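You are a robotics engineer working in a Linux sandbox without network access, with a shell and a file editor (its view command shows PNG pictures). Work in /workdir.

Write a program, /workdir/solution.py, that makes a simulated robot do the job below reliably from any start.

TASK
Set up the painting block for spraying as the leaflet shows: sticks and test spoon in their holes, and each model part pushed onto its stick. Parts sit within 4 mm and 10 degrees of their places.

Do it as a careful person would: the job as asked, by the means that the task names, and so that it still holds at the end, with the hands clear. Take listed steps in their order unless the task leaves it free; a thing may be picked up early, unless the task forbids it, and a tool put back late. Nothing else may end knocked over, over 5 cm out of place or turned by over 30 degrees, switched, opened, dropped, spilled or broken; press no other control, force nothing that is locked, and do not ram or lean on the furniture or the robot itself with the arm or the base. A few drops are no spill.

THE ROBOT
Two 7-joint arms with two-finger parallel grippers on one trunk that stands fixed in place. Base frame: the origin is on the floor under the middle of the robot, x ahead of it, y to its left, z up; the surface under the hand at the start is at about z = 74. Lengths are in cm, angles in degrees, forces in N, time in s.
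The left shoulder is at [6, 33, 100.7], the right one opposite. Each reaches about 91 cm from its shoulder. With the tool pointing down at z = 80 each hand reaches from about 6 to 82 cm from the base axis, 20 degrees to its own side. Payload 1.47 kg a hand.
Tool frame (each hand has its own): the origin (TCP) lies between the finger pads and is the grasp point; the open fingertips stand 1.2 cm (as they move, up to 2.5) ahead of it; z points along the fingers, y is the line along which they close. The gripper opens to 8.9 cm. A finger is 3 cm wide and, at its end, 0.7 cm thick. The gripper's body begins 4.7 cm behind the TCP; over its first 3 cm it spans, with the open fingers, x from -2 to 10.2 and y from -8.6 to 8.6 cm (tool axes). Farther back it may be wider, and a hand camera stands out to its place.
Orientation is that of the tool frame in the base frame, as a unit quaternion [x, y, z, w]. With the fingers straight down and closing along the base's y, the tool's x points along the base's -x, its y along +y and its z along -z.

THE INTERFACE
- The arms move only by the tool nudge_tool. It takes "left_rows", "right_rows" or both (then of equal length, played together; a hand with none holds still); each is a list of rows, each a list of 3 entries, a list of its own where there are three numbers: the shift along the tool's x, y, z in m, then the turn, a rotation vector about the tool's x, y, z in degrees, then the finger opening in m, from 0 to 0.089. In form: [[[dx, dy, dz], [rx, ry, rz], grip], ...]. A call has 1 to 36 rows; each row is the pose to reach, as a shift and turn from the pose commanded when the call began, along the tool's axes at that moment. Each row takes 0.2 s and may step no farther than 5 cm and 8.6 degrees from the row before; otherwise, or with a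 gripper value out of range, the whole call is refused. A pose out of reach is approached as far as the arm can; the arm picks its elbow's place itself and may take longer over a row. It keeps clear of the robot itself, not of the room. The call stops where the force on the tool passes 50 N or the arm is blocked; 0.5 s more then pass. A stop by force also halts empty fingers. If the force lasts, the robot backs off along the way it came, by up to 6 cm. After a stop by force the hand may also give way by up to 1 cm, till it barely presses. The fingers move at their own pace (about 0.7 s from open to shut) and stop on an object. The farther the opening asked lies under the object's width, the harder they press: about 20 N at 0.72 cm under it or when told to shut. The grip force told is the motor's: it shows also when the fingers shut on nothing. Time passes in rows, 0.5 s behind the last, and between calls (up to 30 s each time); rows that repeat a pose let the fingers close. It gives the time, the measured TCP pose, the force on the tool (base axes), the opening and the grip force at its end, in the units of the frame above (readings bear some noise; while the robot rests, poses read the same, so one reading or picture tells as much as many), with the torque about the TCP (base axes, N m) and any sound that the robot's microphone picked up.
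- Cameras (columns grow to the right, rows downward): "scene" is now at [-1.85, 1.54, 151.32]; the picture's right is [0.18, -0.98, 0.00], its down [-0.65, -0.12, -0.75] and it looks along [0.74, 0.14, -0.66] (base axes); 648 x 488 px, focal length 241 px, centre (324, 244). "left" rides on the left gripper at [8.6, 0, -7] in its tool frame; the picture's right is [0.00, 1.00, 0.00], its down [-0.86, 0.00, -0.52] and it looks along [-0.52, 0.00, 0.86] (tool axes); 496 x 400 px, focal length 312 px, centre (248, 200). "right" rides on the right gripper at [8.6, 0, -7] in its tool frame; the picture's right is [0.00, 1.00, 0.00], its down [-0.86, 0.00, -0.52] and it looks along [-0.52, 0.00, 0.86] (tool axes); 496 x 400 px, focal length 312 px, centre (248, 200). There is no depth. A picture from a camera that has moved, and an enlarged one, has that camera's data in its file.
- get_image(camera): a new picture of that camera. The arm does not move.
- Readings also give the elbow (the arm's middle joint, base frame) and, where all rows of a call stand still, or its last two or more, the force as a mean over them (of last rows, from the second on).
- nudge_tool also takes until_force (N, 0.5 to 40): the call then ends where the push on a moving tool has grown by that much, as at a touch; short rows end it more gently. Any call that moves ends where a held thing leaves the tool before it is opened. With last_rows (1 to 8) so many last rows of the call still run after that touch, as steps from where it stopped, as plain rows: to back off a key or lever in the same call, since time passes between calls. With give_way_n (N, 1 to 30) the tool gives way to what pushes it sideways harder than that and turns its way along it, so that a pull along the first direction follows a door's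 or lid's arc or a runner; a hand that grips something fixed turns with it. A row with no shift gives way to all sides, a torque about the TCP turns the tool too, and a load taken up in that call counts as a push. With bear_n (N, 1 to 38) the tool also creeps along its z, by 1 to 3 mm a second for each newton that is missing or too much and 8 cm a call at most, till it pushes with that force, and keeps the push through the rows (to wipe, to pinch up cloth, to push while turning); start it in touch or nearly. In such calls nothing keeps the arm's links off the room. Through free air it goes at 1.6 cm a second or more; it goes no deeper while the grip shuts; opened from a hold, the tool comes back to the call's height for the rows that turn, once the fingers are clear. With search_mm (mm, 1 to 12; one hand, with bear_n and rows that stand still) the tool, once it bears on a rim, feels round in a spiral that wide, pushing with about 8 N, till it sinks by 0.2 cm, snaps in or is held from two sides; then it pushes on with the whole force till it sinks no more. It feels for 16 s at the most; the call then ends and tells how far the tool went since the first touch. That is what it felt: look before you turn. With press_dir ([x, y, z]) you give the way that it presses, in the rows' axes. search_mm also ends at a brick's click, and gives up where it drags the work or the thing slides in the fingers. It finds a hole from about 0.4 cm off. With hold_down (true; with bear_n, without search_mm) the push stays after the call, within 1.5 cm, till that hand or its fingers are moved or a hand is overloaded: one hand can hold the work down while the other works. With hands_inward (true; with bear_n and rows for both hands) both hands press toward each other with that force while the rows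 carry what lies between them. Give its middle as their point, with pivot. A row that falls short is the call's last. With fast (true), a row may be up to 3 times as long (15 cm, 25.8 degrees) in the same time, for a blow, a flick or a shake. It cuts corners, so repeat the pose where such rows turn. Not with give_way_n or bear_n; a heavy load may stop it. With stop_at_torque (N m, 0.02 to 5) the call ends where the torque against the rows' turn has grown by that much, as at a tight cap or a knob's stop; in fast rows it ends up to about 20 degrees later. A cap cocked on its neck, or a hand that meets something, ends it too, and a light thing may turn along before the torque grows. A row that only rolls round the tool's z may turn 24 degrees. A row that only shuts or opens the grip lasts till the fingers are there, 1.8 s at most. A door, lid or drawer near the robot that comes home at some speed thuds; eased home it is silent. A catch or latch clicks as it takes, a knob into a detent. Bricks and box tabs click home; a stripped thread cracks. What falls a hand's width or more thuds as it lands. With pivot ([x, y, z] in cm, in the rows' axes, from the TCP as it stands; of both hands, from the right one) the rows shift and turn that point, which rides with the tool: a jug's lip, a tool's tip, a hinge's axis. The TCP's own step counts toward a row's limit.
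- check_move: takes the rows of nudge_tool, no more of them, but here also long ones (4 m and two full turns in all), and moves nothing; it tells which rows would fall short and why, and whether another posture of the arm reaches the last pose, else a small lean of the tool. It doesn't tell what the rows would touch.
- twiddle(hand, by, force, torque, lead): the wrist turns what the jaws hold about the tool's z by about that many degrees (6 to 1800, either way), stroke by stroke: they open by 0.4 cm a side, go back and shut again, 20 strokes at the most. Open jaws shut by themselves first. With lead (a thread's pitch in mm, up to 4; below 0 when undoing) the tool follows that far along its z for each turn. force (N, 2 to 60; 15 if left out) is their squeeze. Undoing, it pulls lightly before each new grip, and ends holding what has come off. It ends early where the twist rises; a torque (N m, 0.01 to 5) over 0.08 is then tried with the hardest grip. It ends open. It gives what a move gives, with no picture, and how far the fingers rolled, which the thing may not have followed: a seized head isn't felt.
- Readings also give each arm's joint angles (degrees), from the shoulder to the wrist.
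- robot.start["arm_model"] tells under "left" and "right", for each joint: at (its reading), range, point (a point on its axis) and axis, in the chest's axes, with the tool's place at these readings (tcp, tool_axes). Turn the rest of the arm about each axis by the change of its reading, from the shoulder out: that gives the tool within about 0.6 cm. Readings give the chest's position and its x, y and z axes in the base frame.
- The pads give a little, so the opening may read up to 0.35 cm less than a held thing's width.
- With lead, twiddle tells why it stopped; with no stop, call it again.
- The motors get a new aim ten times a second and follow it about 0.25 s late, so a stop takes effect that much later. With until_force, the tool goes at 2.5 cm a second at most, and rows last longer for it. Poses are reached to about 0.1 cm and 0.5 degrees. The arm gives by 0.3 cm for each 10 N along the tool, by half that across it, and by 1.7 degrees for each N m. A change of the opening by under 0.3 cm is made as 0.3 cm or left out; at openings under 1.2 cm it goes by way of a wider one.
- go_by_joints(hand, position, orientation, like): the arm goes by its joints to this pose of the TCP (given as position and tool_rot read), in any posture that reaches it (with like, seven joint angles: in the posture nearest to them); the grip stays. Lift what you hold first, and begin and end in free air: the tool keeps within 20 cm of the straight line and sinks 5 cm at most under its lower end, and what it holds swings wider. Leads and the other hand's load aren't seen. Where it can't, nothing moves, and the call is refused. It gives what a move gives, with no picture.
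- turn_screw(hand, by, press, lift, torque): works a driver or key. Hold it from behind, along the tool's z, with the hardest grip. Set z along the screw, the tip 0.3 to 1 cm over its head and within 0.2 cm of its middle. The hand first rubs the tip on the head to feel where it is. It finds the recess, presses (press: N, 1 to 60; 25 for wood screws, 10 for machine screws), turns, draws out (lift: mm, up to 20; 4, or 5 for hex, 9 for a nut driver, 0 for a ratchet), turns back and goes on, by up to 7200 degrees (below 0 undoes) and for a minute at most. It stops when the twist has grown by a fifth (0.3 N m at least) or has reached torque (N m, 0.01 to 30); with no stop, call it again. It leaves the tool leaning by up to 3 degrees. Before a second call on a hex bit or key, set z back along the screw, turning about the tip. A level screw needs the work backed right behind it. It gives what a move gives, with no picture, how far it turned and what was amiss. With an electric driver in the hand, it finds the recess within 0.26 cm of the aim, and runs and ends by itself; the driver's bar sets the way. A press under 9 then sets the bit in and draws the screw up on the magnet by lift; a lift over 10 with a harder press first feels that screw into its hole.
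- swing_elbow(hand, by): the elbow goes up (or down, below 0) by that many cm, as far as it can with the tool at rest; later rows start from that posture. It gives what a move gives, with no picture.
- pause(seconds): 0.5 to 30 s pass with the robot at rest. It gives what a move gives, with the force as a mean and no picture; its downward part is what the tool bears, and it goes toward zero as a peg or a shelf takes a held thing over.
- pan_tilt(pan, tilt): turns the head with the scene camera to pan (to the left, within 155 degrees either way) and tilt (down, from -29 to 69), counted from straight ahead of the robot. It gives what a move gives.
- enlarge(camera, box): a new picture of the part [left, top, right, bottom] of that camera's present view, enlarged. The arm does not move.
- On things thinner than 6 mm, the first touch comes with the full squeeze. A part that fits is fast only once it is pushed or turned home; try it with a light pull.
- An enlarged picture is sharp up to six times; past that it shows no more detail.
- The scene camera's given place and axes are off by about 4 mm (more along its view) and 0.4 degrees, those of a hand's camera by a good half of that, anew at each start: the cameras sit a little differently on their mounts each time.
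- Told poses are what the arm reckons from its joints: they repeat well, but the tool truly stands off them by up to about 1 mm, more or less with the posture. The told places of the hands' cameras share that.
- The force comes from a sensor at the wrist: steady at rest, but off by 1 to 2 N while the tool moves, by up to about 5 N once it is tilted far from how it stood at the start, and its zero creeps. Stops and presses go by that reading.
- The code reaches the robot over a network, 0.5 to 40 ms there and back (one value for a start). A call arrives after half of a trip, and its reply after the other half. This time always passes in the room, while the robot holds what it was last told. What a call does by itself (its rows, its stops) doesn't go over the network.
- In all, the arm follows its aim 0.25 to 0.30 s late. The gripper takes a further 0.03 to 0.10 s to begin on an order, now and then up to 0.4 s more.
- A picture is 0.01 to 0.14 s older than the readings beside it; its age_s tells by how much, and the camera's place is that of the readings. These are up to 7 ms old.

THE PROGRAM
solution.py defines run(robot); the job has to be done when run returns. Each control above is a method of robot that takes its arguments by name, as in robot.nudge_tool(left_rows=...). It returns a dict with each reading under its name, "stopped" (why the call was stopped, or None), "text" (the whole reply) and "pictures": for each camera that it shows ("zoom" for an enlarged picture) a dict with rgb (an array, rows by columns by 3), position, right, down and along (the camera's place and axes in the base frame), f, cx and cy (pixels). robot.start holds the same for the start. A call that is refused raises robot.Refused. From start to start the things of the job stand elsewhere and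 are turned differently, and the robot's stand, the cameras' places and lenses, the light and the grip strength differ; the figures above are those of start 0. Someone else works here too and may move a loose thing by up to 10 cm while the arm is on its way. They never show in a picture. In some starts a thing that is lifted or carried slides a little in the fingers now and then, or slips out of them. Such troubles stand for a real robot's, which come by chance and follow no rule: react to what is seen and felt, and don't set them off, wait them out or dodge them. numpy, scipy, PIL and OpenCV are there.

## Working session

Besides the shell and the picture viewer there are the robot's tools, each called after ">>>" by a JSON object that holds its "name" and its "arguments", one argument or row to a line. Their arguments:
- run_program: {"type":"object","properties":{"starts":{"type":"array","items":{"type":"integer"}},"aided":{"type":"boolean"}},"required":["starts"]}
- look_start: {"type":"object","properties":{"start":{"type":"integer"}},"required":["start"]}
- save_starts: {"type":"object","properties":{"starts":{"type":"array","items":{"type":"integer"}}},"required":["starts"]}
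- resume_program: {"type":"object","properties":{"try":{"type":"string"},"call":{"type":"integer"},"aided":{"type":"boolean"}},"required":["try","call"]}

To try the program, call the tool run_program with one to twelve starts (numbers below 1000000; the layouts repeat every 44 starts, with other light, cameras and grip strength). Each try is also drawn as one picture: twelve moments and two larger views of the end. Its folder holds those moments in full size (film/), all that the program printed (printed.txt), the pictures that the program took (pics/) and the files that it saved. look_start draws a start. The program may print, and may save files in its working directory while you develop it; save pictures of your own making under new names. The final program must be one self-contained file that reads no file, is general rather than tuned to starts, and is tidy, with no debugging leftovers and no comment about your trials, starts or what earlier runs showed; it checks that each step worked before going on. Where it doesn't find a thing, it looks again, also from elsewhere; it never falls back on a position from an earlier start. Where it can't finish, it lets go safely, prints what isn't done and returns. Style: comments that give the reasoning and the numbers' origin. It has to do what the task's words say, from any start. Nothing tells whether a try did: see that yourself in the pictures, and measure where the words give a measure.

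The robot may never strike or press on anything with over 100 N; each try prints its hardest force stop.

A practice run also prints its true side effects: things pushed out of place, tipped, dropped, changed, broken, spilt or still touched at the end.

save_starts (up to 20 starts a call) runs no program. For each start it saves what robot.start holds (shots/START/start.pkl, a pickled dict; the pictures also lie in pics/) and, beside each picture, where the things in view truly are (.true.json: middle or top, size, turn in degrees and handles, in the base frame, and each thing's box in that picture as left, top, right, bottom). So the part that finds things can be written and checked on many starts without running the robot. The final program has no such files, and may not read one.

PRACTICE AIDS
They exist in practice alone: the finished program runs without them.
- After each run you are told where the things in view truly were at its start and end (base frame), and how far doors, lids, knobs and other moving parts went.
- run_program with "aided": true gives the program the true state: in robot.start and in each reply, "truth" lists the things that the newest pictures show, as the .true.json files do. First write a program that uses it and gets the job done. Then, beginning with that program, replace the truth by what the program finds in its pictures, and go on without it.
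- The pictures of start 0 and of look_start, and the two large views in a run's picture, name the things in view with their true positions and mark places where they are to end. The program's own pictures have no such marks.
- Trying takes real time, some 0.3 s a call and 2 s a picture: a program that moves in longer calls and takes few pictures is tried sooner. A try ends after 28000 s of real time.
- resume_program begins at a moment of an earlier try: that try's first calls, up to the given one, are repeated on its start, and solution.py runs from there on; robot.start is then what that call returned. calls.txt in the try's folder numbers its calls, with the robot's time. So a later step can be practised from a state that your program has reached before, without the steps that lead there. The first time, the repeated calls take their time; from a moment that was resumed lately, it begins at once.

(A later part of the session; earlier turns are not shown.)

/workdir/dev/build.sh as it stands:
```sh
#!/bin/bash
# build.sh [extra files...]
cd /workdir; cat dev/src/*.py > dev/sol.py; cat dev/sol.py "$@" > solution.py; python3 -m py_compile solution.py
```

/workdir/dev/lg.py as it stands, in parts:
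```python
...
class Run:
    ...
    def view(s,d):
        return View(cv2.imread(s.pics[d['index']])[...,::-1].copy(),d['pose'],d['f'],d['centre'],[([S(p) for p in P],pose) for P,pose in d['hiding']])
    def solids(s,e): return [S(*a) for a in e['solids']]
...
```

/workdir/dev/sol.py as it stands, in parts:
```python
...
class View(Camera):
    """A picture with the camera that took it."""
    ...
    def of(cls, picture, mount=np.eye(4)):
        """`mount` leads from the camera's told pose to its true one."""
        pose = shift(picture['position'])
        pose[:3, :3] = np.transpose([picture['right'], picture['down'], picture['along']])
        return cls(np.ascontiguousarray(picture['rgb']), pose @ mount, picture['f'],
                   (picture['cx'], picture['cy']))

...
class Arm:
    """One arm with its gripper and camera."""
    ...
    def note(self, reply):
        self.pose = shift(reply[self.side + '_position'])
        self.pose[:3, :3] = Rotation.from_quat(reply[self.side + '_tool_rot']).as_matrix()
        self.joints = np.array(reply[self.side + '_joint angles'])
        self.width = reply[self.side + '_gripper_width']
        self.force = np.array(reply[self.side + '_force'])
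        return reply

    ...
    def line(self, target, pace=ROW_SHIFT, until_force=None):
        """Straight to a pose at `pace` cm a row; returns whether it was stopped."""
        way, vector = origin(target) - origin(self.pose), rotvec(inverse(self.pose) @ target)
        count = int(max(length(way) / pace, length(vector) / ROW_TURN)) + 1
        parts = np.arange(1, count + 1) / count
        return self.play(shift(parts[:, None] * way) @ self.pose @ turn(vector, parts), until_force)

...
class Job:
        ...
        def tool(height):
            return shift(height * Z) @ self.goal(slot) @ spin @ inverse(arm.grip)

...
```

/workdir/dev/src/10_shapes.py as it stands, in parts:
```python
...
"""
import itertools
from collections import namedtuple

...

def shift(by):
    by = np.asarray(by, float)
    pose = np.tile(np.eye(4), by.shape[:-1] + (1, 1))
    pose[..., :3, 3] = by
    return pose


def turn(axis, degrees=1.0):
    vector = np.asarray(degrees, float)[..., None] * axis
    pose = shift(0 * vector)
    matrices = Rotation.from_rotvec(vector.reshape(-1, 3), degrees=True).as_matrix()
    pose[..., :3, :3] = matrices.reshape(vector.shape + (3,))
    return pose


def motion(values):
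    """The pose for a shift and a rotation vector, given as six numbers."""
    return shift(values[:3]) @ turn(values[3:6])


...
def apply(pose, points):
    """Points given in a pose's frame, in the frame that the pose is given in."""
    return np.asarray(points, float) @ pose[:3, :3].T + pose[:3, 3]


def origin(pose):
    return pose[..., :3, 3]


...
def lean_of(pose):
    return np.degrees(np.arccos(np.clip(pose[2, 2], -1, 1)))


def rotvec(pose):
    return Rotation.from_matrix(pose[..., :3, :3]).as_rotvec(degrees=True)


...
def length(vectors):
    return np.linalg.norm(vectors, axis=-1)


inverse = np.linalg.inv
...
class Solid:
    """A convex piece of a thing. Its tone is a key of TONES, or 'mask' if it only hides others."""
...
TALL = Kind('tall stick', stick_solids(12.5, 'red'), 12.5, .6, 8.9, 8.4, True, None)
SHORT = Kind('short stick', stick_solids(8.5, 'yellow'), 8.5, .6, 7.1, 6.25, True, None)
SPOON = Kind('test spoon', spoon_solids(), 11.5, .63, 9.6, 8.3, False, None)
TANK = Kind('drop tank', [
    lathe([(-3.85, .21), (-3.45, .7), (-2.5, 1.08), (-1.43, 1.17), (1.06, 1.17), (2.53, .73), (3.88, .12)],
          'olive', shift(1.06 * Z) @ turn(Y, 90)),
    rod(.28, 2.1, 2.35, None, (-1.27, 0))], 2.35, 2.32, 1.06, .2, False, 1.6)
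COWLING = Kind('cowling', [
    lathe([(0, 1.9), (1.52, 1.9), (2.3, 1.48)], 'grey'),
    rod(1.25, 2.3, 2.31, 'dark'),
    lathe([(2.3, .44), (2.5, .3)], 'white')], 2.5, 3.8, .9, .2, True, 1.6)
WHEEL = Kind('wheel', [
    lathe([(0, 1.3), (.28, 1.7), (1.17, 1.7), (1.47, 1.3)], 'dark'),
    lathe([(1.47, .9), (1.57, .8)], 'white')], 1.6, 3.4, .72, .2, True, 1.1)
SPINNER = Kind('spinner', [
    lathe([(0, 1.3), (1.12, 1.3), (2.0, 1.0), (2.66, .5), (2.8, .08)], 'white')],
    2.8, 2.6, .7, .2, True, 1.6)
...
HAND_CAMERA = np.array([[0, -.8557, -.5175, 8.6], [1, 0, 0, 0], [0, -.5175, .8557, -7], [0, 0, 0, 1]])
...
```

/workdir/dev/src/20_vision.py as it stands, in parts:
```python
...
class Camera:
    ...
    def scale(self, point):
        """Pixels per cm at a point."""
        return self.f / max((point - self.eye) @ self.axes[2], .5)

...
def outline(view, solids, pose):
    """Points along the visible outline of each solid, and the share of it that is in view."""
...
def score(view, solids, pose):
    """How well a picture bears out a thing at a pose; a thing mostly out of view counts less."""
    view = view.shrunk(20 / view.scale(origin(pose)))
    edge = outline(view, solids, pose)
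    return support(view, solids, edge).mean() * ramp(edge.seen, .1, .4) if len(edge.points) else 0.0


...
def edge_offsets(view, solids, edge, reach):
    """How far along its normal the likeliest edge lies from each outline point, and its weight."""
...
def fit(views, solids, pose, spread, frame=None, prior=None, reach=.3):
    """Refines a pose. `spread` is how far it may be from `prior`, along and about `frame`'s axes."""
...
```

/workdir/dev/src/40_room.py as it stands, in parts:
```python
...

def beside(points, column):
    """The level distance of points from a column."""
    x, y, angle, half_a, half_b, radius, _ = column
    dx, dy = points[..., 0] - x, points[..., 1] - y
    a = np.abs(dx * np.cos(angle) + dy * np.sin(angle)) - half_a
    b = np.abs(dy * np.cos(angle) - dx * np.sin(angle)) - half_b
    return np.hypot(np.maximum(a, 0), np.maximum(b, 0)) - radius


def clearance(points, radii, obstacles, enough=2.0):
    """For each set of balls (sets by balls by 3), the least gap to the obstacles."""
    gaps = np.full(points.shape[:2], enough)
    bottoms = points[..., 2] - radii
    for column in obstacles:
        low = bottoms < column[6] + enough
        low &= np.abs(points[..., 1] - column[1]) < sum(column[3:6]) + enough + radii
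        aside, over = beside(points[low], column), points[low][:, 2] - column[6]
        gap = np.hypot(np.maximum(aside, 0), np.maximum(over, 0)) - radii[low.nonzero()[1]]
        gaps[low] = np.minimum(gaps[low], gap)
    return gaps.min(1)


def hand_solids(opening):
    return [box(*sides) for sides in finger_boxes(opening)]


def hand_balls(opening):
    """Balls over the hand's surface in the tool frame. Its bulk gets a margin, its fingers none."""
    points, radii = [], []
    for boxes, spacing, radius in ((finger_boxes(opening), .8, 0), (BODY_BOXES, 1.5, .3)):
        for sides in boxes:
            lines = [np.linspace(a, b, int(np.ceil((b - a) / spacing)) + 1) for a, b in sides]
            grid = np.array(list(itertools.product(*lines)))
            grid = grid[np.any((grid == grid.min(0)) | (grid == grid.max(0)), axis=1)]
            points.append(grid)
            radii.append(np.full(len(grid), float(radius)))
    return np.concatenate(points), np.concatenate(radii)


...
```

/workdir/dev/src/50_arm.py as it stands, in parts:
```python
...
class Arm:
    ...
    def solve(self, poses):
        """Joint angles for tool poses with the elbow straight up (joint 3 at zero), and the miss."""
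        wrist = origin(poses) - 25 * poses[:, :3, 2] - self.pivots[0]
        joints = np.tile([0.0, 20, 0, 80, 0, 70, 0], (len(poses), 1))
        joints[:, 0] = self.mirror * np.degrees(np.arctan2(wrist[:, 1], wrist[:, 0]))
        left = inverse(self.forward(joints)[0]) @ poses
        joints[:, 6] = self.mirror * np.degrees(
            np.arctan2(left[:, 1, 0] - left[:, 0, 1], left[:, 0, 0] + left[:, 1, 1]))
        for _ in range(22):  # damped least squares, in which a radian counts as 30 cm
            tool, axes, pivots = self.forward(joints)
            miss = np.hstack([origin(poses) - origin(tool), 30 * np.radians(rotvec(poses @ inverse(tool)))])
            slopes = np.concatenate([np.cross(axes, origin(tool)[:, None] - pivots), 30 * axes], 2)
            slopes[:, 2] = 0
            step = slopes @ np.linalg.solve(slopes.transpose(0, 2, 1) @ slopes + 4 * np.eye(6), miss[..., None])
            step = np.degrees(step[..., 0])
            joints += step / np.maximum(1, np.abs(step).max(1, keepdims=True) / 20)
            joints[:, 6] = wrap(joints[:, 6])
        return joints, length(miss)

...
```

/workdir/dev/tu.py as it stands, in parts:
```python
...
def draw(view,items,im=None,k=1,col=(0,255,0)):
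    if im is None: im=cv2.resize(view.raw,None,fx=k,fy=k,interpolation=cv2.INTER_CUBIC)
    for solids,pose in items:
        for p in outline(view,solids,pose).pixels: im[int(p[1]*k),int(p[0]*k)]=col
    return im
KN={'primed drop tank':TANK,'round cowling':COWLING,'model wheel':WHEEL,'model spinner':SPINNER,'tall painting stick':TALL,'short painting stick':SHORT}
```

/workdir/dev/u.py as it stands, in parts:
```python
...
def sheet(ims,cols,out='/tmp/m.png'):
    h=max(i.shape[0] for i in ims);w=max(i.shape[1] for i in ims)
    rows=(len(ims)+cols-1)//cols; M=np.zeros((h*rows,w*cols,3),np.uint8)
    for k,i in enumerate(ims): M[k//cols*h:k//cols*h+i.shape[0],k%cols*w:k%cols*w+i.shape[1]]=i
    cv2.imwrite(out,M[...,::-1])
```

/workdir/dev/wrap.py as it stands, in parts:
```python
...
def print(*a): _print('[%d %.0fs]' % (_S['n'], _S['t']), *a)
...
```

```bash
cd /workdir/dev; python3 - <<'EOF'
s=open('src/10_shapes.py').read()
a=s.index("def shift(by)"); b=s.index("def motion")
s=s[:a]+'''def shift(by):
    by = np.asarray(by, float)
    pose = np.zeros(by.shape[:-1] + (4, 4)) + np.eye(4)
    pose[..., :3, 3] = by
    return pose


def turn(axis, degrees=1.0):
    vector = np.asarray(degrees, float)[..., None] * axis
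    pose = shift(0 * vector)
    matrices = Rotation.from_rotvec(vector.reshape(-1, 3), degrees=True).as_matrix()
    pose[..., :3, :3] = matrices.reshape(vector.shape + (3,))
    return pose


'''+s[b:]
s=s.replace("import itertools\n","import functools\nimport itertools\n")
open('src/10_shapes.py','w').write(s)

s=open('src/40_room.py').read()
a=s.index("def beside"); b=s.index("def hand_solids")
s=s[:a]+'''def beside(points, column):
    """The level distance of points from a column."""
    x, y, angle, half_a, half_b, radius, _ = column
    dx, dy = points[..., 0] - x, points[..., 1] - y
    a = np.abs(dx * np.cos(angle) + dy * np.sin(angle)) - half_a
    b = np.abs(dy * np.cos(angle) - dx * np.sin(angle)) - half_b
    return np.sqrt(np.maximum(a, 0) ** 2 + np.maximum(b, 0) ** 2) - radius


def clearance(points, radii, obstacles, enough=2.0):
    """For each set of balls (sets by balls by 3), the least gap to the obstacles."""
    gaps, obstacles = np.full(len(points), enough), np.reshape(obstacles, (-1, 7))
    for first in range(0, len(radii), 50):  # a few neighbouring balls come near few columns
        some, radius = points[:, first:first + 50], radii[first:first + 50]
        low, high = some.min(1), some.max(1)
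        reach = enough + radius.max()
        near = beside((low + high)[:, None] / 2, obstacles.T) < length((high - low)[:, None, :2]) / 2 + reach
        near &= low[:, 2:] < obstacles[:, 6] + reach
        for index in np.flatnonzero(near.any(0)):
            sets, column = near[:, index], obstacles[index]
            aside, over = np.maximum(beside(some[sets], column), 0), np.maximum(some[sets, :, 2] - column[6], 0)
            gaps[sets] = np.minimum(gaps[sets], (np.sqrt(aside ** 2 + over ** 2) - radius).min(1))
    return gaps


'''+s[b:]
s=s.replace("def hand_solids","@functools.lru_cache\ndef hand_solids").replace("def hand_balls","@functools.lru_cache\ndef hand_balls")
open('src/40_room.py','w').write(s)

s=open('src/50_arm.py').read()
s=s.replace("""            miss = np.hstack([origin(poses) - origin(tool), 30 * np.radians(rotvec(poses @ inverse(tool)))])
""","""            twist = np.cross(tool[:, :3, :3], poses[:, :3, :3], axis=1).sum(2) / 2
            miss = np.hstack([origin(poses) - origin(tool), 30 * twist])
""").replace("for _ in range(22):","for _ in range(14):").replace("return joints, length(miss)","return joints, np.abs(poses - tool).max((1, 2))")
open('src/50_arm.py','w').write(s)

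s=open('src/20_vision.py').read()
s+='''

def sharp_score(view, solids, pose):
    """The share of an outline that has a clear edge within about 0.3 mm of it."""
    edge = outline(view, solids, pose)
    if len(edge.points) < 10:
        return 0.0
    window = max(.05 * view.scale(edge.points.mean(0)), 1.5)
    offsets, weight = edge_offsets(view, solids, edge, window)
    return np.mean(weight * np.exp(-2 * (offsets / window) ** 2))


def best_fit(view, solids, prior, spread, frame, starts):
    """Like fit, but from the likeliest few of several starts (motions in `frame`), since a fit
    may catch on the wrong side of a thin stick or on the dots of the cardboard."""
    poses = [frame @ motion(np.array(start, float)) @ inverse(frame) @ prior for start in starts]
    poses = [prior] + sorted(poses, key=lambda pose: -score(view, solids, pose))[:4]
    poses = [fit([view], solids, pose, spread, frame, prior, .15) for pose in poses]
    return max(poses, key=lambda pose: sharp_score(view, solids, pose))
'''
open('src/20_vision.py','w').write(s)
EOF
./build.sh; export OMP_NUM_THREADS=1; cat > t8.py <<'EOF'
from lg import *
NM={v.name:k for k,v in KN.items()}
def kind_of(e):
    P,tone=e['solids'][0]
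    if tone=='wood': return TALL if P[:,2].max()>10 else SHORT
    if tone=='grey': return SPOON if P[:,2].max()>5 else COWLING
    if np.ptp(P[:,0])>9 or P[:,2].min()>3: return None
    return {'olive':TANK,'dark':WHEEL,'white':SPINNER}.get(tone)
def err(e,k,pose):
    ts=[t for t in e['truth'] if t['name']==NM.get(k.name)]; c=apply(pose,{'cowling':1.15,'wheel':.75,'drop tank':1.1}.get(k.name,k.height/2)*Z)
    if not ts: return ''
    t=min(ts,key=lambda t:length(c-t['centre'])); return '%s %.1f/%d'%(c-t['centre'],lean_of(pose),t['tilt'])
if __name__=='__main__':
  for name in sys.argv[1:]:
    r=Run(name)
    for e in r.fits:
        k=kind_of(e)
        if e['who']=='check_target' and k:
            v=r.view(e['views'][0]); t=time.time()
            st=[(0,0,0,a,b,0) for a in np.arange(-2.1,2.2,.7) for b in np.arange(-2.1,2.2,.7) if np.hypot(a,b)<2.6]
            p=best_fit(v,k.solids,e['prior'],(.05,.05,.03,1.5,1.5,0),e['frame'],st)
            print(e['n'],k.name[:2],'%.2f %.2f seen %.2f'%(score(v,k.solids,p),sharp_score(v,k.solids,p),outline(v,k.solids[3:],p).seen),'top',apply(inverse(e['prior'])@p,k.height*Z)[:2],'old',apply(inverse(e['prior'])@e['out'],k.height*Z)[:2],err(e,k,p),'el %.0f'%np.degrees(np.arcsin((v.eye-apply(p,k.height*Z))[2]/length(v.eye-apply(p,k.height*Z)))),'%.1fs'%(time.time()-t))
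EOF
python3 t8.py 012_start4 012_start12 > /tmp/a.txt & python3 -m cProfile -s tottime t7.py 12 | head -12 | cut -c1-170; wait; cat /tmp/a.txt
```

```text
12 tak:1l-5 tak:0l-0 tak:0l-0 tak:0l-0 drk:0l-0 cog:7r5 drk:1r-0 ten:1l-5 shk:1l5 shk:1l10 shk:1l5 shk:1l10 whl:1r-10 spr:1l5 whl:5l24 spr:3l24 t10
         1753421 function calls (1738769 primitive calls) in 11.013 seconds

   Ordered by: internal time

   ncalls  tottime  percall  cumtime  percall filename:lineno(function)
    20128    2.204    0.000    2.204    0.000 sol.py:630(beside)
     2213    1.428    0.001    2.742    0.001 sol.py:743(forward)
    33933    1.417    0.000    1.417    0.000 {method 'reduce' of 'numpy.ufunc' objects}
       68    1.385    0.020    4.961    0.073 sol.py:639(clearance)
    17444    0.627    0.000    0.919    0.000 sol.py:29(turn)
      143    0.460    0.003    4.114    0.029 sol.py:752(solve)
141 ta 0.77 0.83 seen 1.00 top [0.08 0.02] old [0.09 0.06] [-0.01 -0.18  0.12] 0.2/0 el 70 0.4s
145 ta 0.67 0.89 seen 0.00 top [ 0.16 -0.05] old [ 0.16 -0.  ] [ 0.02 -0.23  0.11] 0.6/0 el 52 0.4s
164 ta 0.67 0.73 seen 1.00 top [-0.1  -0.25] old [-0.27 -0.43] [-0.01 -0.13  0.13] 1.3/1 el 78 0.4s
168 ta 0.76 0.85 seen 0.00 top [ 0.03 -0.22] old [ 0.02 -0.21] [ 0.06 -0.1   0.13] 1.2/1 el 57 0.4s
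189 ta 0.69 0.76 seen 1.00 top [-0.08 -0.2 ] old [-0.61 -0.24] [-0.03  0.07  0.08] 1.1/1 el 78 0.4s
193 ta 0.18 0.86 seen 0.00 top [-0.01 -0.1 ] old [-0.02 -0.12] [0.03 0.11 0.08] 0.5/1 el 62 0.5s
212 ta 0.63 0.66 seen 1.00 top [0.03 0.04] old [0.09 0.1 ] [-0.01  0.02  0.08] 0.2/0 el 84 0.5s
216 ta 0.73 0.88 seen 0.00 top [0.07 0.01] old [ 0.05 -0.01] [ 0.01 -0.01  0.07] 0.3/0 el 65 0.5s
362 sh 0.70 0.81 seen 1.00 top [0.01 0.04] old [-0.44  0.01] [-0.06 -0.17  0.13] 0.1/0 el 74 0.6s
366 sh 0.77 0.92 seen 0.00 top [0.01 0.06] old [-0.22 -0.03] [-0.07 -0.17  0.13] 0.3/0 el 49 0.5s
387 sh 0.72 0.82 seen 1.00 top [ 0.02 -0.18] old [-0.09 -0.46] [-0.09 -0.21  0.  ] 1.6/2 el 72 0.6s
407 sh 0.73 0.81 seen 1.00 top [-0.02 -0.18] old [-0.02 -0.14] [-0.09 -0.2  -0.01] 1.7/2 el 69 0.5s
426 sh 0.72 0.80 seen 1.00 top [-0.04 -0.01] old [-0.02 -0.03] [-0.05  0.05  0.05] 0.3/1 el 69 0.5s
430 sh 0.00 0.00 seen 0.00 top [-0. -0.] old [-0. -0.] [-0.02  0.04  0.05] 0.0/1 el 50 0.4s
141 ta 0.77 0.81 seen 1.00 top [-0.23  0.  ] old [-0.23  0.04] [0.09 0.02 0.1 ] 1.2/1 el 70 0.5s
145 ta 0.58 0.86 seen 0.00 top [-0.24  0.07] old [-0.23  0.1 ] [0.07 0.01 0.1 ] 1.2/1 el 53 0.6s
166 ta 0.66 0.73 seen 0.79 top [ 0.1  -0.31] old [ 0.07 -0.31] [ 0.01 -0.04  0.01] 1.5/1 el 52 0.6s
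170 ta 0.77 0.84 seen 0.00 top [ 0.11 -0.28] old [ 0.07 -0.26] [-0.02 -0.02  0.01] 1.5/1 el 47 0.6s
190 ta 0.72 0.81 seen 1.00 top [-0.02  0.04] old [ 0.08 -0.33] [-0.04  0.04  0.03] 0.3/0 el 70 0.7s
194 ta 0.72 0.92 seen 0.00 top [-0.05  0.01] old [-0.06 -0.01] [-0.04  0.03  0.03] 0.2/0 el 54 0.5s
218 ta 0.70 0.81 seen 1.00 top [ 0.19 -0.17] old [ 0.17 -0.17] [-0.01  0.01  0.06] 1.2/2 el 50 0.6s
222 ta 0.83 0.92 seen 0.00 top [ 0.11 -0.17] old [ 0.1  -0.17] [-0.02 -0.02  0.07] 1.0/2 el 43 0.4s
227 ta 0.83 0.93 seen 0.00 top [ 0.21 -0.14] old [ 0.18 -0.14] [0.08 0.03 0.07] 1.3/2 el 42 0.5s
232 ta 0.84 0.93 seen 0.00 top [ 0.13 -0.06] old [ 0.12 -0.06] [0.02 0.02 0.07] 0.8/2 el 42 0.5s
375 sh 0.67 0.80 seen 1.00 top [ 0.04 -0.04] old [0.04 0.01] [ 0.03 -0.07  0.05] 0.5/0 el 54 0.4s
379 sh 0.65 0.80 seen 0.45 top [ 0.03 -0.04] old [0.03 0.05] [ 0.04 -0.08  0.04] 0.4/0 el 39 0.6s
384 sh 0.67 0.80 seen 0.41 top [ 0.05 -0.02] old [0.05 0.06] [ 0.04 -0.06  0.04] 0.2/0 el 39 0.6s
389 sh 0.66 0.82 seen 0.49 top [-0.04  0.02] old [-0.04  0.09] [-0.01 -0.01  0.05] 0.4/0 el 39 0.6s
419 sh 0.68 0.80 seen 1.00 top [ 0. -0.] old [0.   0.02] [-0.01 -0.04  0.03] 0.2/0 el 72 0.4s
439 sh 0.68 0.79 seen 1.00 top [0. 0.] old [0.01 0.11] [0.11 0.04 0.04] 0.3/0 el 50 0.4s
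443 sh 0.71 0.83 seen 0.73 top [-0.01  0.  ] old [-0.01  0.09] [0.12 0.03 0.03] 0.2/0 el 35 0.4s
448 sh 0.72 0.82 seen 0.65 top [-0.01  0.07] old [-0.01  0.13] [0.09 0.04 0.03] 0.5/0 el 34 0.7s
453 sh 0.70 0.82 seen 0.76 top [0.02 0.02] old [0.02 0.08] [0.12 0.05 0.04] 0.1/0 el 34 0.7s
477 sh 0.68 0.78 seen 1.00 top [-0.02  0.03] old [ 0.04 -0.  ] [0.09 0.06 0.06] 0.2/0 el 83 0.6s
495 sh 0.70 0.79 seen 1.00 top [-0.02  0.01] old [-0.02  0.04] [0.1  0.06 0.06] 0.1/0 el 74 0.5s
499 sh 0.66 0.83 seen 0.20 top [-0.03 -0.  ] old [-0.04  0.  ] [0.12 0.04 0.06] 0.1/0 el 49 0.6s
504 sh 0.70 0.80 seen 0.29 top [-0.04 -0.02] old [-0.04  0.  ] [0.12 0.03 0.05] 0.2/0 el 48 0.5s
```

```bash
cd /workdir/dev; export OMP_NUM_THREADS=1; cat > t9.py <<'EOF'
from t8 import *
ims=[]; rng=np.random.default_rng(0)
for name in sys.argv[1:]:
    r=Run(name); first=None
    for e in r.fits:
        k=kind_of(e)
        if e['who']=='locate': first=None
        if e['who']=='check_grip':
            v=r.view(e['views'][0]); t=time.time()
            if first is None: first=(inverse(v.pose)@e['pose'],inverse(v.pose)@e['frame']); cnt=0
            cnt+=1
            if cnt>2 or (cnt>1 and k in (TALL,SHORT)): continue
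            prior,frame=v.pose@first[0],v.pose@first[1]
            so=[Solid(s.points,None if s.tone in('white','grey') else s.tone) for s in k.solids]
            st=[(a,0,b,0,c,0) for a in (-.3,0,.3) for b in (-.6,-.3,0,.3) for c in (-4,-2,0,2,4)]
            p=best_fit(v,so,prior,(.15,.04,.05,.6,2,1),frame,st)
            pert=frame@motion(np.array([rng.normal()*.15,0,rng.uniform(0,.5),0,rng.normal()*2,0]))@inverse(frame)
            q=best_fit(v,so,pert@prior,(.5,.04,.5,.6,6,1),frame,st)
            d=lambda p:np.append(origin(inverse(frame)@p)-origin(inverse(frame)@prior),rotvec(inverse(frame)@p@inverse(prior)@frame)[1])
            print(e['n'],k.name[:3],'%.2f'%sharp_score(v,so,p),d(p),err(e,k,p),'| wide %.2f'%sharp_score(v,so,q),d(q)-d(p))
            if k not in (TALL,SHORT) and cnt==1: ims.append(draw(v,[(so,q)]))
sheet(ims[:16],4)
EOF
python3 t9.py 012_start4 > /tmp/a.txt & python3 t9.py 012_start12; wait; cat /tmp/a.txt
```

```text
47 tal 0.67 [ 0.16 -0.06  0.02  0.4 ] [ 0.05  0.14 -0.1 ] 0.2/1 | wide 0.71 [ 0.05  0.   -0.09 -0.28]
72 tal 0.64 [-0.08 -0.03  0.04  2.08] [0.08 0.08 0.03] 2.0/0 | wide 0.66 [ 0.34 -0.02 -0.4  -2.15]
95 tal 0.71 [-0.01 -0.06 -0.02  0.01] [ 0.07  0.04 -0.04] 0.2/0 | wide 0.73 [ 0.04  0.   -0.12  0.53]
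118 tal 0.63 [ 0.03 -0.    0.03  1.29] [0.03 0.14 0.01] 1.1/1 | wide 0.68 [ 0.16 -0.02 -0.29 -0.83]
142 dro 0.88 [-0.14 -0.01 -0.06 -0.3 ] [0.13 0.03 0.03] 0.3/0 | wide 0.89 [ 0.03  0.   -0.04 -0.18]
146 dro 0.86 [-0.14 -0.01 -0.06 -0.22] [ 0.1  -0.03 -0.04] 0.6/0 | wide 0.87 [ 0.03  0.   -0.03 -0.17]
167 cow 0.80 [-0.1   0.02 -0.06  0.62] [ 2.29 29.55 15.89] 0.9/0 | wide 0.81 [ 0.01 -0.   -0.02  0.06]
171 cow 0.79 [-0.1   0.02 -0.06  0.62] [ 2.04 29.43 13.98] 0.0/0 | wide 0.79 [ 0.01  0.   -0.02  0.07]
191 dro 0.78 [-0.17  0.04 -0.04  0.29] [-0.12  0.11 -0.  ] 0.2/0 | wide 0.81 [ 0.08 -0.   -0.08 -0.83]
195 dro 0.82 [-0.17  0.04 -0.05  0.2 ] [-0.09  0.1  -0.04] 1.7/1 | wide 0.84 [ 0.07 -0.   -0.07 -0.72]
219 cow 0.76 [-0.03  0.02 -0.05  0.25] [-0.01  0.04  0.07] 0.3/0 | wide 0.76 [ 0.01 -0.   -0.01  0.03]
223 cow 0.76 [-0.04  0.02 -0.05  0.26] [-0.03 -0.03  0.01] 1.9/2 | wide 0.77 [ 0.01 -0.   -0.01  0.04]
256 tes 0.79 [-0.16  0.1  -0.05 -1.11]  | wide 0.80 [-0.24 -0.01  0.46  3.45]
260 tes 0.79 [-0.19  0.09 -0.01  0.37]  | wide 0.79 [-0.09 -0.    0.17  1.27]
279 sho 0.72 [-0.17 -0.02 -0.03  0.41] [ 0.1   0.03 -0.05] 0.8/1 | wide 0.71 [ 0.07  0.   -0.14  0.78]
302 sho 0.65 [-0.16 -0.03 -0.01  0.91] [ 0.17 -0.05  0.04] 1.2/1 | wide 0.64 [-0.06 -0.   -0.02  1.14]
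325 sho 0.63 [-0.2  -0.08  0.01  1.25] [0.08 0.01 0.02] 1.7/1 | wide 0.66 [ 0.23  0.01 -0.36  0.53]
348 sho 0.64 [-0.21 -0.05 -0.04  0.04] [0.19 0.08 0.07] 0.4/1 | wide 0.65 [ 0.04 -0.   -0.16  1.1 ]
376 whe 0.78 [-0.14  0.06  0.    0.25] [-0.06 -0.07  0.01] 0.5/1 | wide 0.79 [-0.03  0.    0.01  0.18]
380 whe 0.84 [-0.14  0.06  0.    0.3 ] [-0.05 -0.04 -0.02] 0.7/1 | wide 0.85 [-0.02 -0.    0.01  0.14]
420 spi 0.80 [ 0.07  0.05  0.   -0.2 ] [-0.03 -0.06 -0.04] 0.2/0 | wide 0.80 [ 0.   -0.   -0.01  0.45]
440 whe 0.81 [-0.29 -0.01 -0.08  0.45] [0.18 0.01 0.05] 0.8/1 | wide 0.81 [ 0.01  0.   -0.    0.01]
444 whe 0.83 [-0.28 -0.01 -0.08  0.44] [ 0.19 -0.02  0.08] 1.1/1 | wide 0.83 [ 0.01  0.   -0.01 -0.02]
478 spi 0.81 [-0.03 -0.05 -0.01  0.05] [0.03 0.02 0.03] 0.6/1 | wide 0.83 [ 0.01 -0.   -0.06  1.43]
496 spi 0.82 [-0.12 -0.02 -0.01  0.51] [ 0.07  0.08 -0.07] 0.5/0 | wide 0.83 [ 0.    0.   -0.02  0.88]
500 spi 0.86 [-0.12 -0.02 -0.01  0.4 ] [0.11 0.02 0.  ] 3.0/3 | wide 0.86 [-0.01  0.   -0.    0.29]
47 tal 0.66 [-0.18  0.   -0.01  0.7 ] [ 0.02 -0.11 -0.06] 0.9/0 | wide 0.68 [ 0.05  0.   -0.16  0.37]
72 tal 0.61 [-0.2   0.02  0.01  1.3 ] [ 0.03 -0.07 -0.  ] 1.5/0 | wide 0.66 [ 0.14 -0.   -0.25 -0.36]
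95 tal 0.64 [ 0.03 -0.01 -0.02 -0.33] [ 0.02 -0.13  0.02] 0.8/1 | wide 0.60 [ 0.03 -0.   -0.11  0.81]
118 tal 0.66 [-0.23  0.   -0.01  1.08] [ 0.07 -0.03 -0.03] 1.2/1 | wide 0.66 [ 0.04  0.   -0.09  0.2 ]
142 dro 0.81 [-0.15  0.03  0.01 -0.08] [ 0.02 -0.13 -0.02] 0.3/0 | wide 0.82 [-0.02 -0.    0.02  0.1 ]
146 dro 0.76 [-0.15  0.03  0.02 -0.09] [-0.04 -0.08 -0.08] 0.6/1 | wide 0.76 [-0.03 -0.    0.03  0.19]
165 cow 0.78 [-0.13  0.06  0.04  0.71] [-0.04 -0.08  0.08] 0.8/0 | wide 0.78 [-0.01  0.    0.02 -0.04]
169 cow 0.75 [-0.13  0.06  0.04  0.65] [-0.02 -0.1   0.04] 2.1/3 | wide 0.75 [-0.02 -0.    0.02 -0.02]
190 dro 0.73 [-0.09  0.02 -0.02 -0.06] [ 0.05  0.04 -0.05] 0.7/1 | wide 0.73 [ 0.03 -0.   -0.04 -0.44]
194 dro 0.71 [-0.09  0.01 -0.02 -0.07] [ 0.05  0.12 -0.06] 1.7/2 | wide 0.71 [ 0.01 -0.   -0.01 -0.15]
213 cow 0.75 [-0.16  0.02 -0.02  0.6 ] [ 8.11 -1.17  4.24] 0.6/2 | wide 0.76 [ 0.   -0.   -0.01  0.08]
217 cow 0.76 [-0.16  0.02 -0.02  0.54] [11.78  0.1   2.02] 2.4/2 | wide 0.76 [ 0.   -0.   -0.01  0.09]
238 tes 0.80 [ 0.43  0.11  0.01 -2.02]  | wide 0.80 [-0.23 -0.    0.41  1.97]
242 tes 0.73 [ 0.44  0.11  0.01 -2.34]  | wide 0.75 [-0.16 -0.    0.25  3.03]
266 sho 0.54 [-0.17  0.08 -0.02  0.72] [-0.06 -0.07 -0.04] 1.0/0 | wide 0.60 [ 0.32 -0.   -0.53  1.52]
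289 sho 0.65 [-0.25  0.09 -0.05 -0.17] [-0.03 -0.11  0.02] 0.1/0 | wide 0.65 [-0.01  0.   -0.04  0.65]
314 sho 0.62 [-0.3   0.06 -0.02  1.49] [-0.04 -0.12 -0.07] 1.7/1 | wide 0.62 [ 0.04 -0.   -0.18  1.68]
339 sho 0.65 [-0.15  0.06 -0.02  0.55] [-0.06 -0.14  0.02] 0.7/0 | wide 0.66 [-0.01 -0.01 -0.07  0.86]
363 whe 0.83 [-0.01 -0.01  0.03  0.17] [ 0.03 -0.15  0.01] 0.4/0 | wide 0.83 [-0.02 -0.    0.02  0.16]
367 whe 0.84 [-0.01 -0.01  0.03  0.17] [-0.04 -0.09  0.05] 0.8/1 | wide 0.84 [-0.02 -0.    0.02  0.14]
388 spi 0.82 [-0.01  0.01  0.01  0.08] [ 0.01 -0.05  0.04] 0.2/1 | wide 0.81 [-0.01 -0.    0.    0.3 ]
408 spi 0.85 [-0.17  0.02 -0.03 -0.31] [-0.05 -0.15 -0.01] 0.4/1 | wide 0.85 [-0.   -0.   -0.    0.18]
427 whe 0.93 [-0.11  0.01 -0.01  1.01] [ 0.02 -0.    0.06] 1.0/1 | wide 0.93 [-0.   -0.    0.    0.06]
431 whe 0.65 [-0.1   0.01 -0.02  1.19] [ 0.02 -0.    0.05] 0.7/1 | wide 0.64 [-0.   -0.    0.   -0.13]
```

```bash
cd /workdir/dev; export OMP_NUM_THREADS=1; cat > t10.py <<'EOF'
from t8 import *
def P(m):
    h=m['h']; p=shift(m['r'][h+'_position']); p[:3,:3]=Rotation.from_quat(m['r'][h+'_tool_rot']).as_matrix(); return p
r=Run(sys.argv[1]); M={m['n']:m for m in r.moves}; last=None
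for e in r.fits:
    if e['who']=='locate': last=e
    if e['who']=='check_grip' and last:
        n=last['n']; k=kind_of(e); now=P(M[max(i for i in M if i<e['n'])])
        planned=apply(inverse(now)@e['pose'],k.hold*Z); 
        out=[apply(inverse(P(M[i]))@last['out'],k.hold*Z)-planned for i in (n+1,n+2)]
        v0=last['views'][0]['pose']; v1=e['views'][0]['pose']
        print(n,k.name[:3],*out,'cam',origin(inverse(P(M[n-1]))@v0),origin(inverse(now)@v1), rotvec(inverse(inverse(P(M[n-1]))@v0)@inverse(now)@v1)); last=None
EOF
python3 t10.py 012_start12
```

```text
39 tal [ 0.01  0.01 -0.05] [ 0.01  0.01 -0.06] cam [ 8.77 -0.06 -7.74] [ 8.68 -0.08 -7.74] [-0.22 -0.22 -0.04]
64 tal [-0.02 -0.02  0.  ] [-0.    0.    0.01] cam [ 8.75  0.   -7.72] [ 8.68 -0.11 -7.73] [-0.1  -0.06 -0.06]
88 tal [-0.01  0.04 -0.06] [-0.    0.02 -0.04] cam [ 8.68 -0.11 -7.72] [ 8.72 -0.14 -7.73] [0.   0.16 0.09]
111 tal [ 0.04 -0.07 -0.05] [-0.05 -0.   -0.01] cam [ 8.76 -0.1  -7.74] [ 8.69 -0.05 -7.75] [-0.1  -0.05  0.03]
134 dro [-0.02  0.02  0.  ] [-0.02 -0.   -0.01] cam [ 8.7  -0.11 -7.75] [ 8.76 -0.09 -7.73] [ 0.08  0.09 -0.06]
159 cow [-0.05  0.11 -0.01] [-0.    0.1  -0.02] cam [ 8.4   0.17 -6.96] [ 8.38  0.18 -6.96] [-0.01  0.07  0.12]
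182 dro [ 0.01 -0.07 -0.06] [ 0.01 -0.07 -0.03] cam [ 8.33  0.22 -6.95] [ 8.44  0.22 -6.93] [-0.27 -0.05  0.11]
210 cow [-0.05  0.05  0.  ] [-0.05  0.04  0.  ] cam [ 8.78 -0.05 -7.76] [ 8.69 -0.06 -7.73] [-0.05 -0.09 -0.12]
248 tes [-0.1  -0.08  0.1 ] [-0.09 -0.06  0.02] cam [ 8.71 -0.12 -7.73] [ 8.8  -0.02 -7.77] [ 0.09  0.01 -0.01]
272 sho [ 0.04  0.01 -0.01] [ 0.03  0.01 -0.02] cam [ 8.75 -0.15 -7.73] [ 8.78 -0.07 -7.71] [ 0.01 -0.02 -0.03]
295 sho [ 0.02 -0.02  0.01] [ 0.02  0.03 -0.01] cam [ 8.82  0.   -7.77] [ 8.81 -0.11 -7.77] [-0.02  0.   -0.16]
318 sho [0.07 0.01 0.03] [0.07 0.   0.04] cam [ 8.76 -0.09 -7.73] [ 8.76 -0.13 -7.75] [-0.03  0.06  0.02]
341 sho [ 0.12 -0.01  0.04] [0.11 0.01 0.04] cam [ 8.76  0.   -7.73] [ 8.79 -0.1  -7.72] [ 0.05 -0.06 -0.17]
367 whe [ 0.1   0.05 -0.08] [ 0.1   0.04 -0.06] cam [ 8.45  0.15 -6.95] [ 8.43  0.23 -6.96] [ 0.12 -0.05 -0.08]
412 spi [-0.02  0.   -0.07] [-0.02  0.01 -0.08] cam [ 8.38  0.17 -6.96] [ 8.36  0.23 -6.99] [-0.01 -0.09 -0.01]
431 whe [0.09 0.05 0.01] [0.08 0.05 0.02] cam [ 8.74 -0.02 -7.72] [ 8.82 -0.09 -7.73] [ 0.13 -0.01 -0.05]
470 spi [ 0.02 -0.02  0.04] [ 0.02 -0.02  0.04] cam [ 8.74 -0.06 -7.75] [ 8.7  -0.11 -7.72] [-0.12  0.09  0.02]
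488 spi [-0.01 -0.01 -0.07] [-0.04 -0.13 -0.04] cam [ 8.68 -0.07 -7.73] [ 8.75 -0.09 -7.76] [ 0.21 -0.03 -0.05]
```

```bash
cd /workdir/dev; cat > e9.py <<'EOF'

def run(robot):
    np.set_printoptions(precision=3,suppress=True)
    arm=Arm(robot,'right'); arm.opening=3
    base=arm.pose; rng=np.random.default_rng(1)
    for d,pace in (((3,2,4),2),((0,0,-3),2),((.1,0,0),.3),((0,.1,0),.3),((-.1,0,0),.3),((0,-.2,0),.3),((0,0,-.5),.3),((.05,0,0),.3),((-4,3,3),4)):
        t=shift(d)@arm.pose
        arm.line(t,pace); a=arm.pose
        r=robot.get_image(camera='right'); arm.note(r); b=arm.pose; v=View.of(r['pictures']['right'])
        arm.note(robot.pause(seconds=1)); c=arm.pose
        print(d,'err',origin(a)-origin(t),rotvec(inverse(t)@a).round(2),'pic',origin(b)-origin(a),'later',origin(c)-origin(a),'cam',origin(inverse(b)@v.pose),rotvec(inverse(b@HAND_CAMERA)@v.pose).round(2))
EOF
./build.sh dev/e9.py
```

```text
(no output)
```

>>> {"name": "resume_program", "arguments": {
  "try": "012_start12",
  "call": 201,
  "aided": true
}}

```text
start 12: the program crashed; ended at 321 s after 2 calls; force stops 0; side effects: none; picture: runs/015_start12/film.png
truly, at the start (base frame, cm): painting block middle [55.3, 11.6, 75.8], turned 66.0 degrees; short painting stick middle [54.4, 37.6, 78.8], turned -89.0 degrees; model wheel middle [76.3, -12.7, 74.7], turned -20.0 degrees; short painting stick middle [54.5, 33.3, 78.9], turned -89.0 degrees; model spinner middle [46.3, -10.2, 75.4], turned -94.0 degrees; short painting stick middle [54.6, 29.0, 78.9], turned -89.0 degrees; model wheel middle [41.5, 5.6, 74.7], turned -95.0 degrees; short painting stick middle [58.7, 37.7, 78.9], turned -89.0 degrees; model spinner middle [71.9, -3.3, 75.4], turned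 -105.0 degrees; tall painting stick middle [58.8, 29.0, 80.8], turned -89.0 degrees; primed drop tank middle [54.1, -9.6, 75.1], turned 69.0 degrees; tall painting stick middle [62.9, 37.7, 80.8], turned -89.0 degrees; round cowling middle [49.1, -20.5, 75.1], turned 167.0 degrees; tall painting stick middle [63.0, 33.4, 80.8], turned -89.0 degrees; primed drop tank middle [66.4, -12.0, 75.1], turned 23.0 degrees; tall painting stick middle [63.1, 29.1, 80.8], turned -89.0 degrees
truly, at the end (base frame, cm): painting block middle [55.3, 11.6, 75.8], turned 66.0 degrees; short painting stick middle [54.5, 37.6, 78.8], turned -89.0 degrees; model wheel middle [76.3, -12.7, 74.7], turned -20.0 degrees; short painting stick middle [54.8, 33.3, 78.8], turned -89.0 degrees; model spinner middle [46.3, -10.2, 75.4], turned -94.0 degrees; short painting stick middle [54.6, 29.0, 78.8], turned -89.0 degrees; model wheel middle [41.5, 5.6, 74.7], turned -95.0 degrees; short painting stick middle [58.7, 37.7, 78.8], turned -89.0 degrees; model spinner middle [71.9, -3.3, 75.4], turned -105.0 degrees; tall painting stick middle [50.9, 8.9, 81.0], turned 66.0 degrees; primed drop tank middle [48.5, 3.4, 86.9], turned 157.0 degrees; tall painting stick middle [53.2, 14.3, 81.0], turned -113.0 degrees; tall painting stick middle [55.7, 19.7, 81.0], turned 167.0 degrees; primed drop tank middle [53.2, 14.3, 86.9], turned 156.0 degrees; tall painting stick middle [48.6, 3.5, 81.0], turned 115.0 degrees; round cowling middle [51.0, 8.8, 86.9], turned 56.0 degrees
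Traceback (most recent call last):
  File "solution.py", line 1311, in run
    r=robot.get_image(camera='right'); arm.note(r); b=arm.pose; v=View.of(r['pictures']['right'])
                                       ~~~~~~~~^^^
  File "solution.py", line 734, in note
    self.pose = shift(reply[self.side + '_position'])
                      ~~~~~^^^^^^^^^^^^^^^^^^^^^^^^^
KeyError: 'right_position'
```

```bash
cd /workdir/dev; sed -i "s/arm.note(r); b=arm.pose; v=/b=a; v=/; s/c=arm.pose$/c=arm.pose; w=View.of(robot.get_image(camera='right')['pictures']['right'])/; s/'pic',origin(b)-origin(a),/'cam later',origin(w.pose)-origin(v.pose),/" e9.py; ./build.sh dev/e9.py
```

```text
(no output)
```

>>> {"name": "resume_program", "arguments": {
  "try": "012_start12",
  "call": 201,
  "aided": true
}}

```text
start 12: the program ran to its end; ended at 343 s after 36 calls; force stops 0; side effects: none; picture: runs/016_start12/film.png
truly, at the start (base frame, cm): painting block middle [55.3, 11.6, 75.8], turned 66.0 degrees; short painting stick middle [54.4, 37.6, 78.8], turned -89.0 degrees; model wheel middle [76.3, -12.7, 74.7], turned -20.0 degrees; short painting stick middle [54.5, 33.3, 78.9], turned -89.0 degrees; model spinner middle [46.3, -10.2, 75.4], turned -94.0 degrees; short painting stick middle [54.6, 29.0, 78.9], turned -89.0 degrees; model wheel middle [41.5, 5.6, 74.7], turned -95.0 degrees; short painting stick middle [58.7, 37.7, 78.9], turned -89.0 degrees; model spinner middle [71.9, -3.3, 75.4], turned -105.0 degrees; tall painting stick middle [58.8, 29.0, 80.8], turned -89.0 degrees; primed drop tank middle [54.1, -9.6, 75.1], turned 69.0 degrees; tall painting stick middle [62.9, 37.7, 80.8], turned -89.0 degrees; round cowling middle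 [49.1, -20.5, 75.1], turned 167.0 degrees; tall painting stick middle [63.0, 33.4, 80.8], turned -89.0 degrees; primed drop tank middle [66.4, -12.0, 75.1], turned 23.0 degrees; tall painting stick middle [63.1, 29.1, 80.8], turned -89.0 degrees
truly, at the end (base frame, cm): painting block middle [55.3, 11.6, 75.8], turned 66.0 degrees; short painting stick middle [54.5, 37.6, 78.8], turned -89.0 degrees; short painting stick middle [54.8, 33.3, 78.8], turned -89.0 degrees; model spinner middle [46.3, -10.2, 75.4], turned -94.0 degrees; short painting stick middle [54.6, 29.0, 78.8], turned -89.0 degrees; model wheel middle [41.5, 5.6, 74.7], turned -95.0 degrees; short painting stick middle [58.7, 37.7, 78.8], turned -89.0 degrees; model spinner middle [71.9, -3.3, 75.4], turned -105.0 degrees; tall painting stick middle [50.9, 8.9, 81.0], turned 66.0 degrees; primed drop tank middle [48.5, 3.4, 86.9], turned 157.0 degrees; tall painting stick middle [53.2, 14.3, 81.0], turned -113.0 degrees; tall painting stick middle [55.7, 19.7, 81.0], turned 167.0 degrees; primed drop tank middle [53.2, 14.3, 86.9], turned 156.0 degrees; tall painting stick middle [48.6, 3.5, 81.0], turned 115.0 degrees; round cowling middle [51.0, 8.8, 86.9], turned 56.0 degrees; test spoon middle [59.1, 33.5, 80.3], turned -89.0 degrees
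(3, 2, 4) err [-0.77 -0.57 -1.08] [-0.11  0.02 -0.  ] cam later [-0.01 -0.01  0.02] later [-0.01 -0.02  0.  ] cam [ 8.611 -0.047 -6.889] [-0.09  0.08  0.  ]
(0, 0, -3) err [-0.04 -0.03  0.02] [ 0.11 -0.02  0.  ] cam later [-0.01  0.01 -0.03] later [-0.01  0.01 -0.04] cam [ 8.549 -0.023 -6.914] [-0.04  0.07  0.03]
(0.1, 0, 0) err [ 0.01  0.01 -0.03] [-0. -0.  0.] cam later [-0.01  0.    0.02] later [-0.01  0.    0.02] cam [ 8.586 -0.039 -6.944] [-0.04  0.06  0.01]
(0, 0.1, 0) err [-0.03  0.    0.01] [-0. -0.  0.] cam later [ 0.02 -0.01 -0.01] later [ 0.02 -0.01 -0.01] cam [ 8.589 -0.008 -6.943] [-0.04  0.08  0.  ]
(-0.1, 0, 0) err [-0.02 -0.01  0.  ] [-0. -0.  0.] cam later [0.   0.   0.01] later [ 0.   -0.01  0.02] cam [ 8.586 -0.039 -6.924] [-0.03  0.05  0.  ]
(0, -0.2, 0) err [ 0.04  0.   -0.01] [-0.02 -0.11 -0.  ] cam later [-0.03  0.05 -0.04] later [-0.02  0.05 -0.02] cam [ 8.563 -0.01  -6.961] [0.06 0.07 0.05]
(0, 0, -0.5) err [-0.02  0.02  0.02] [-0. -0.  0.] cam later [ 0.   -0.01  0.  ] later [ 0.    0.   -0.01] cam [ 8.569 -0.054 -6.914] [-0.06  0.08  0.  ]
(0.05, 0, 0) err [ 0.05 -0.01 -0.01] [-0. -0.  0.] cam later [0.   0.01 0.02] later [0.   0.02 0.02] cam [ 8.576 -0.013 -6.944] [-0.02  0.04 -0.02]
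(-4, 3, 3) err [ 0.03 -0.09 -0.04] [ 0.09 -0.14  0.  ] cam later [ 0.02 -0.01  0.03] later [ 0.01 -0.01  0.01] cam [ 8.564 -0.037 -6.944] [0.03 0.11 0.06]
```

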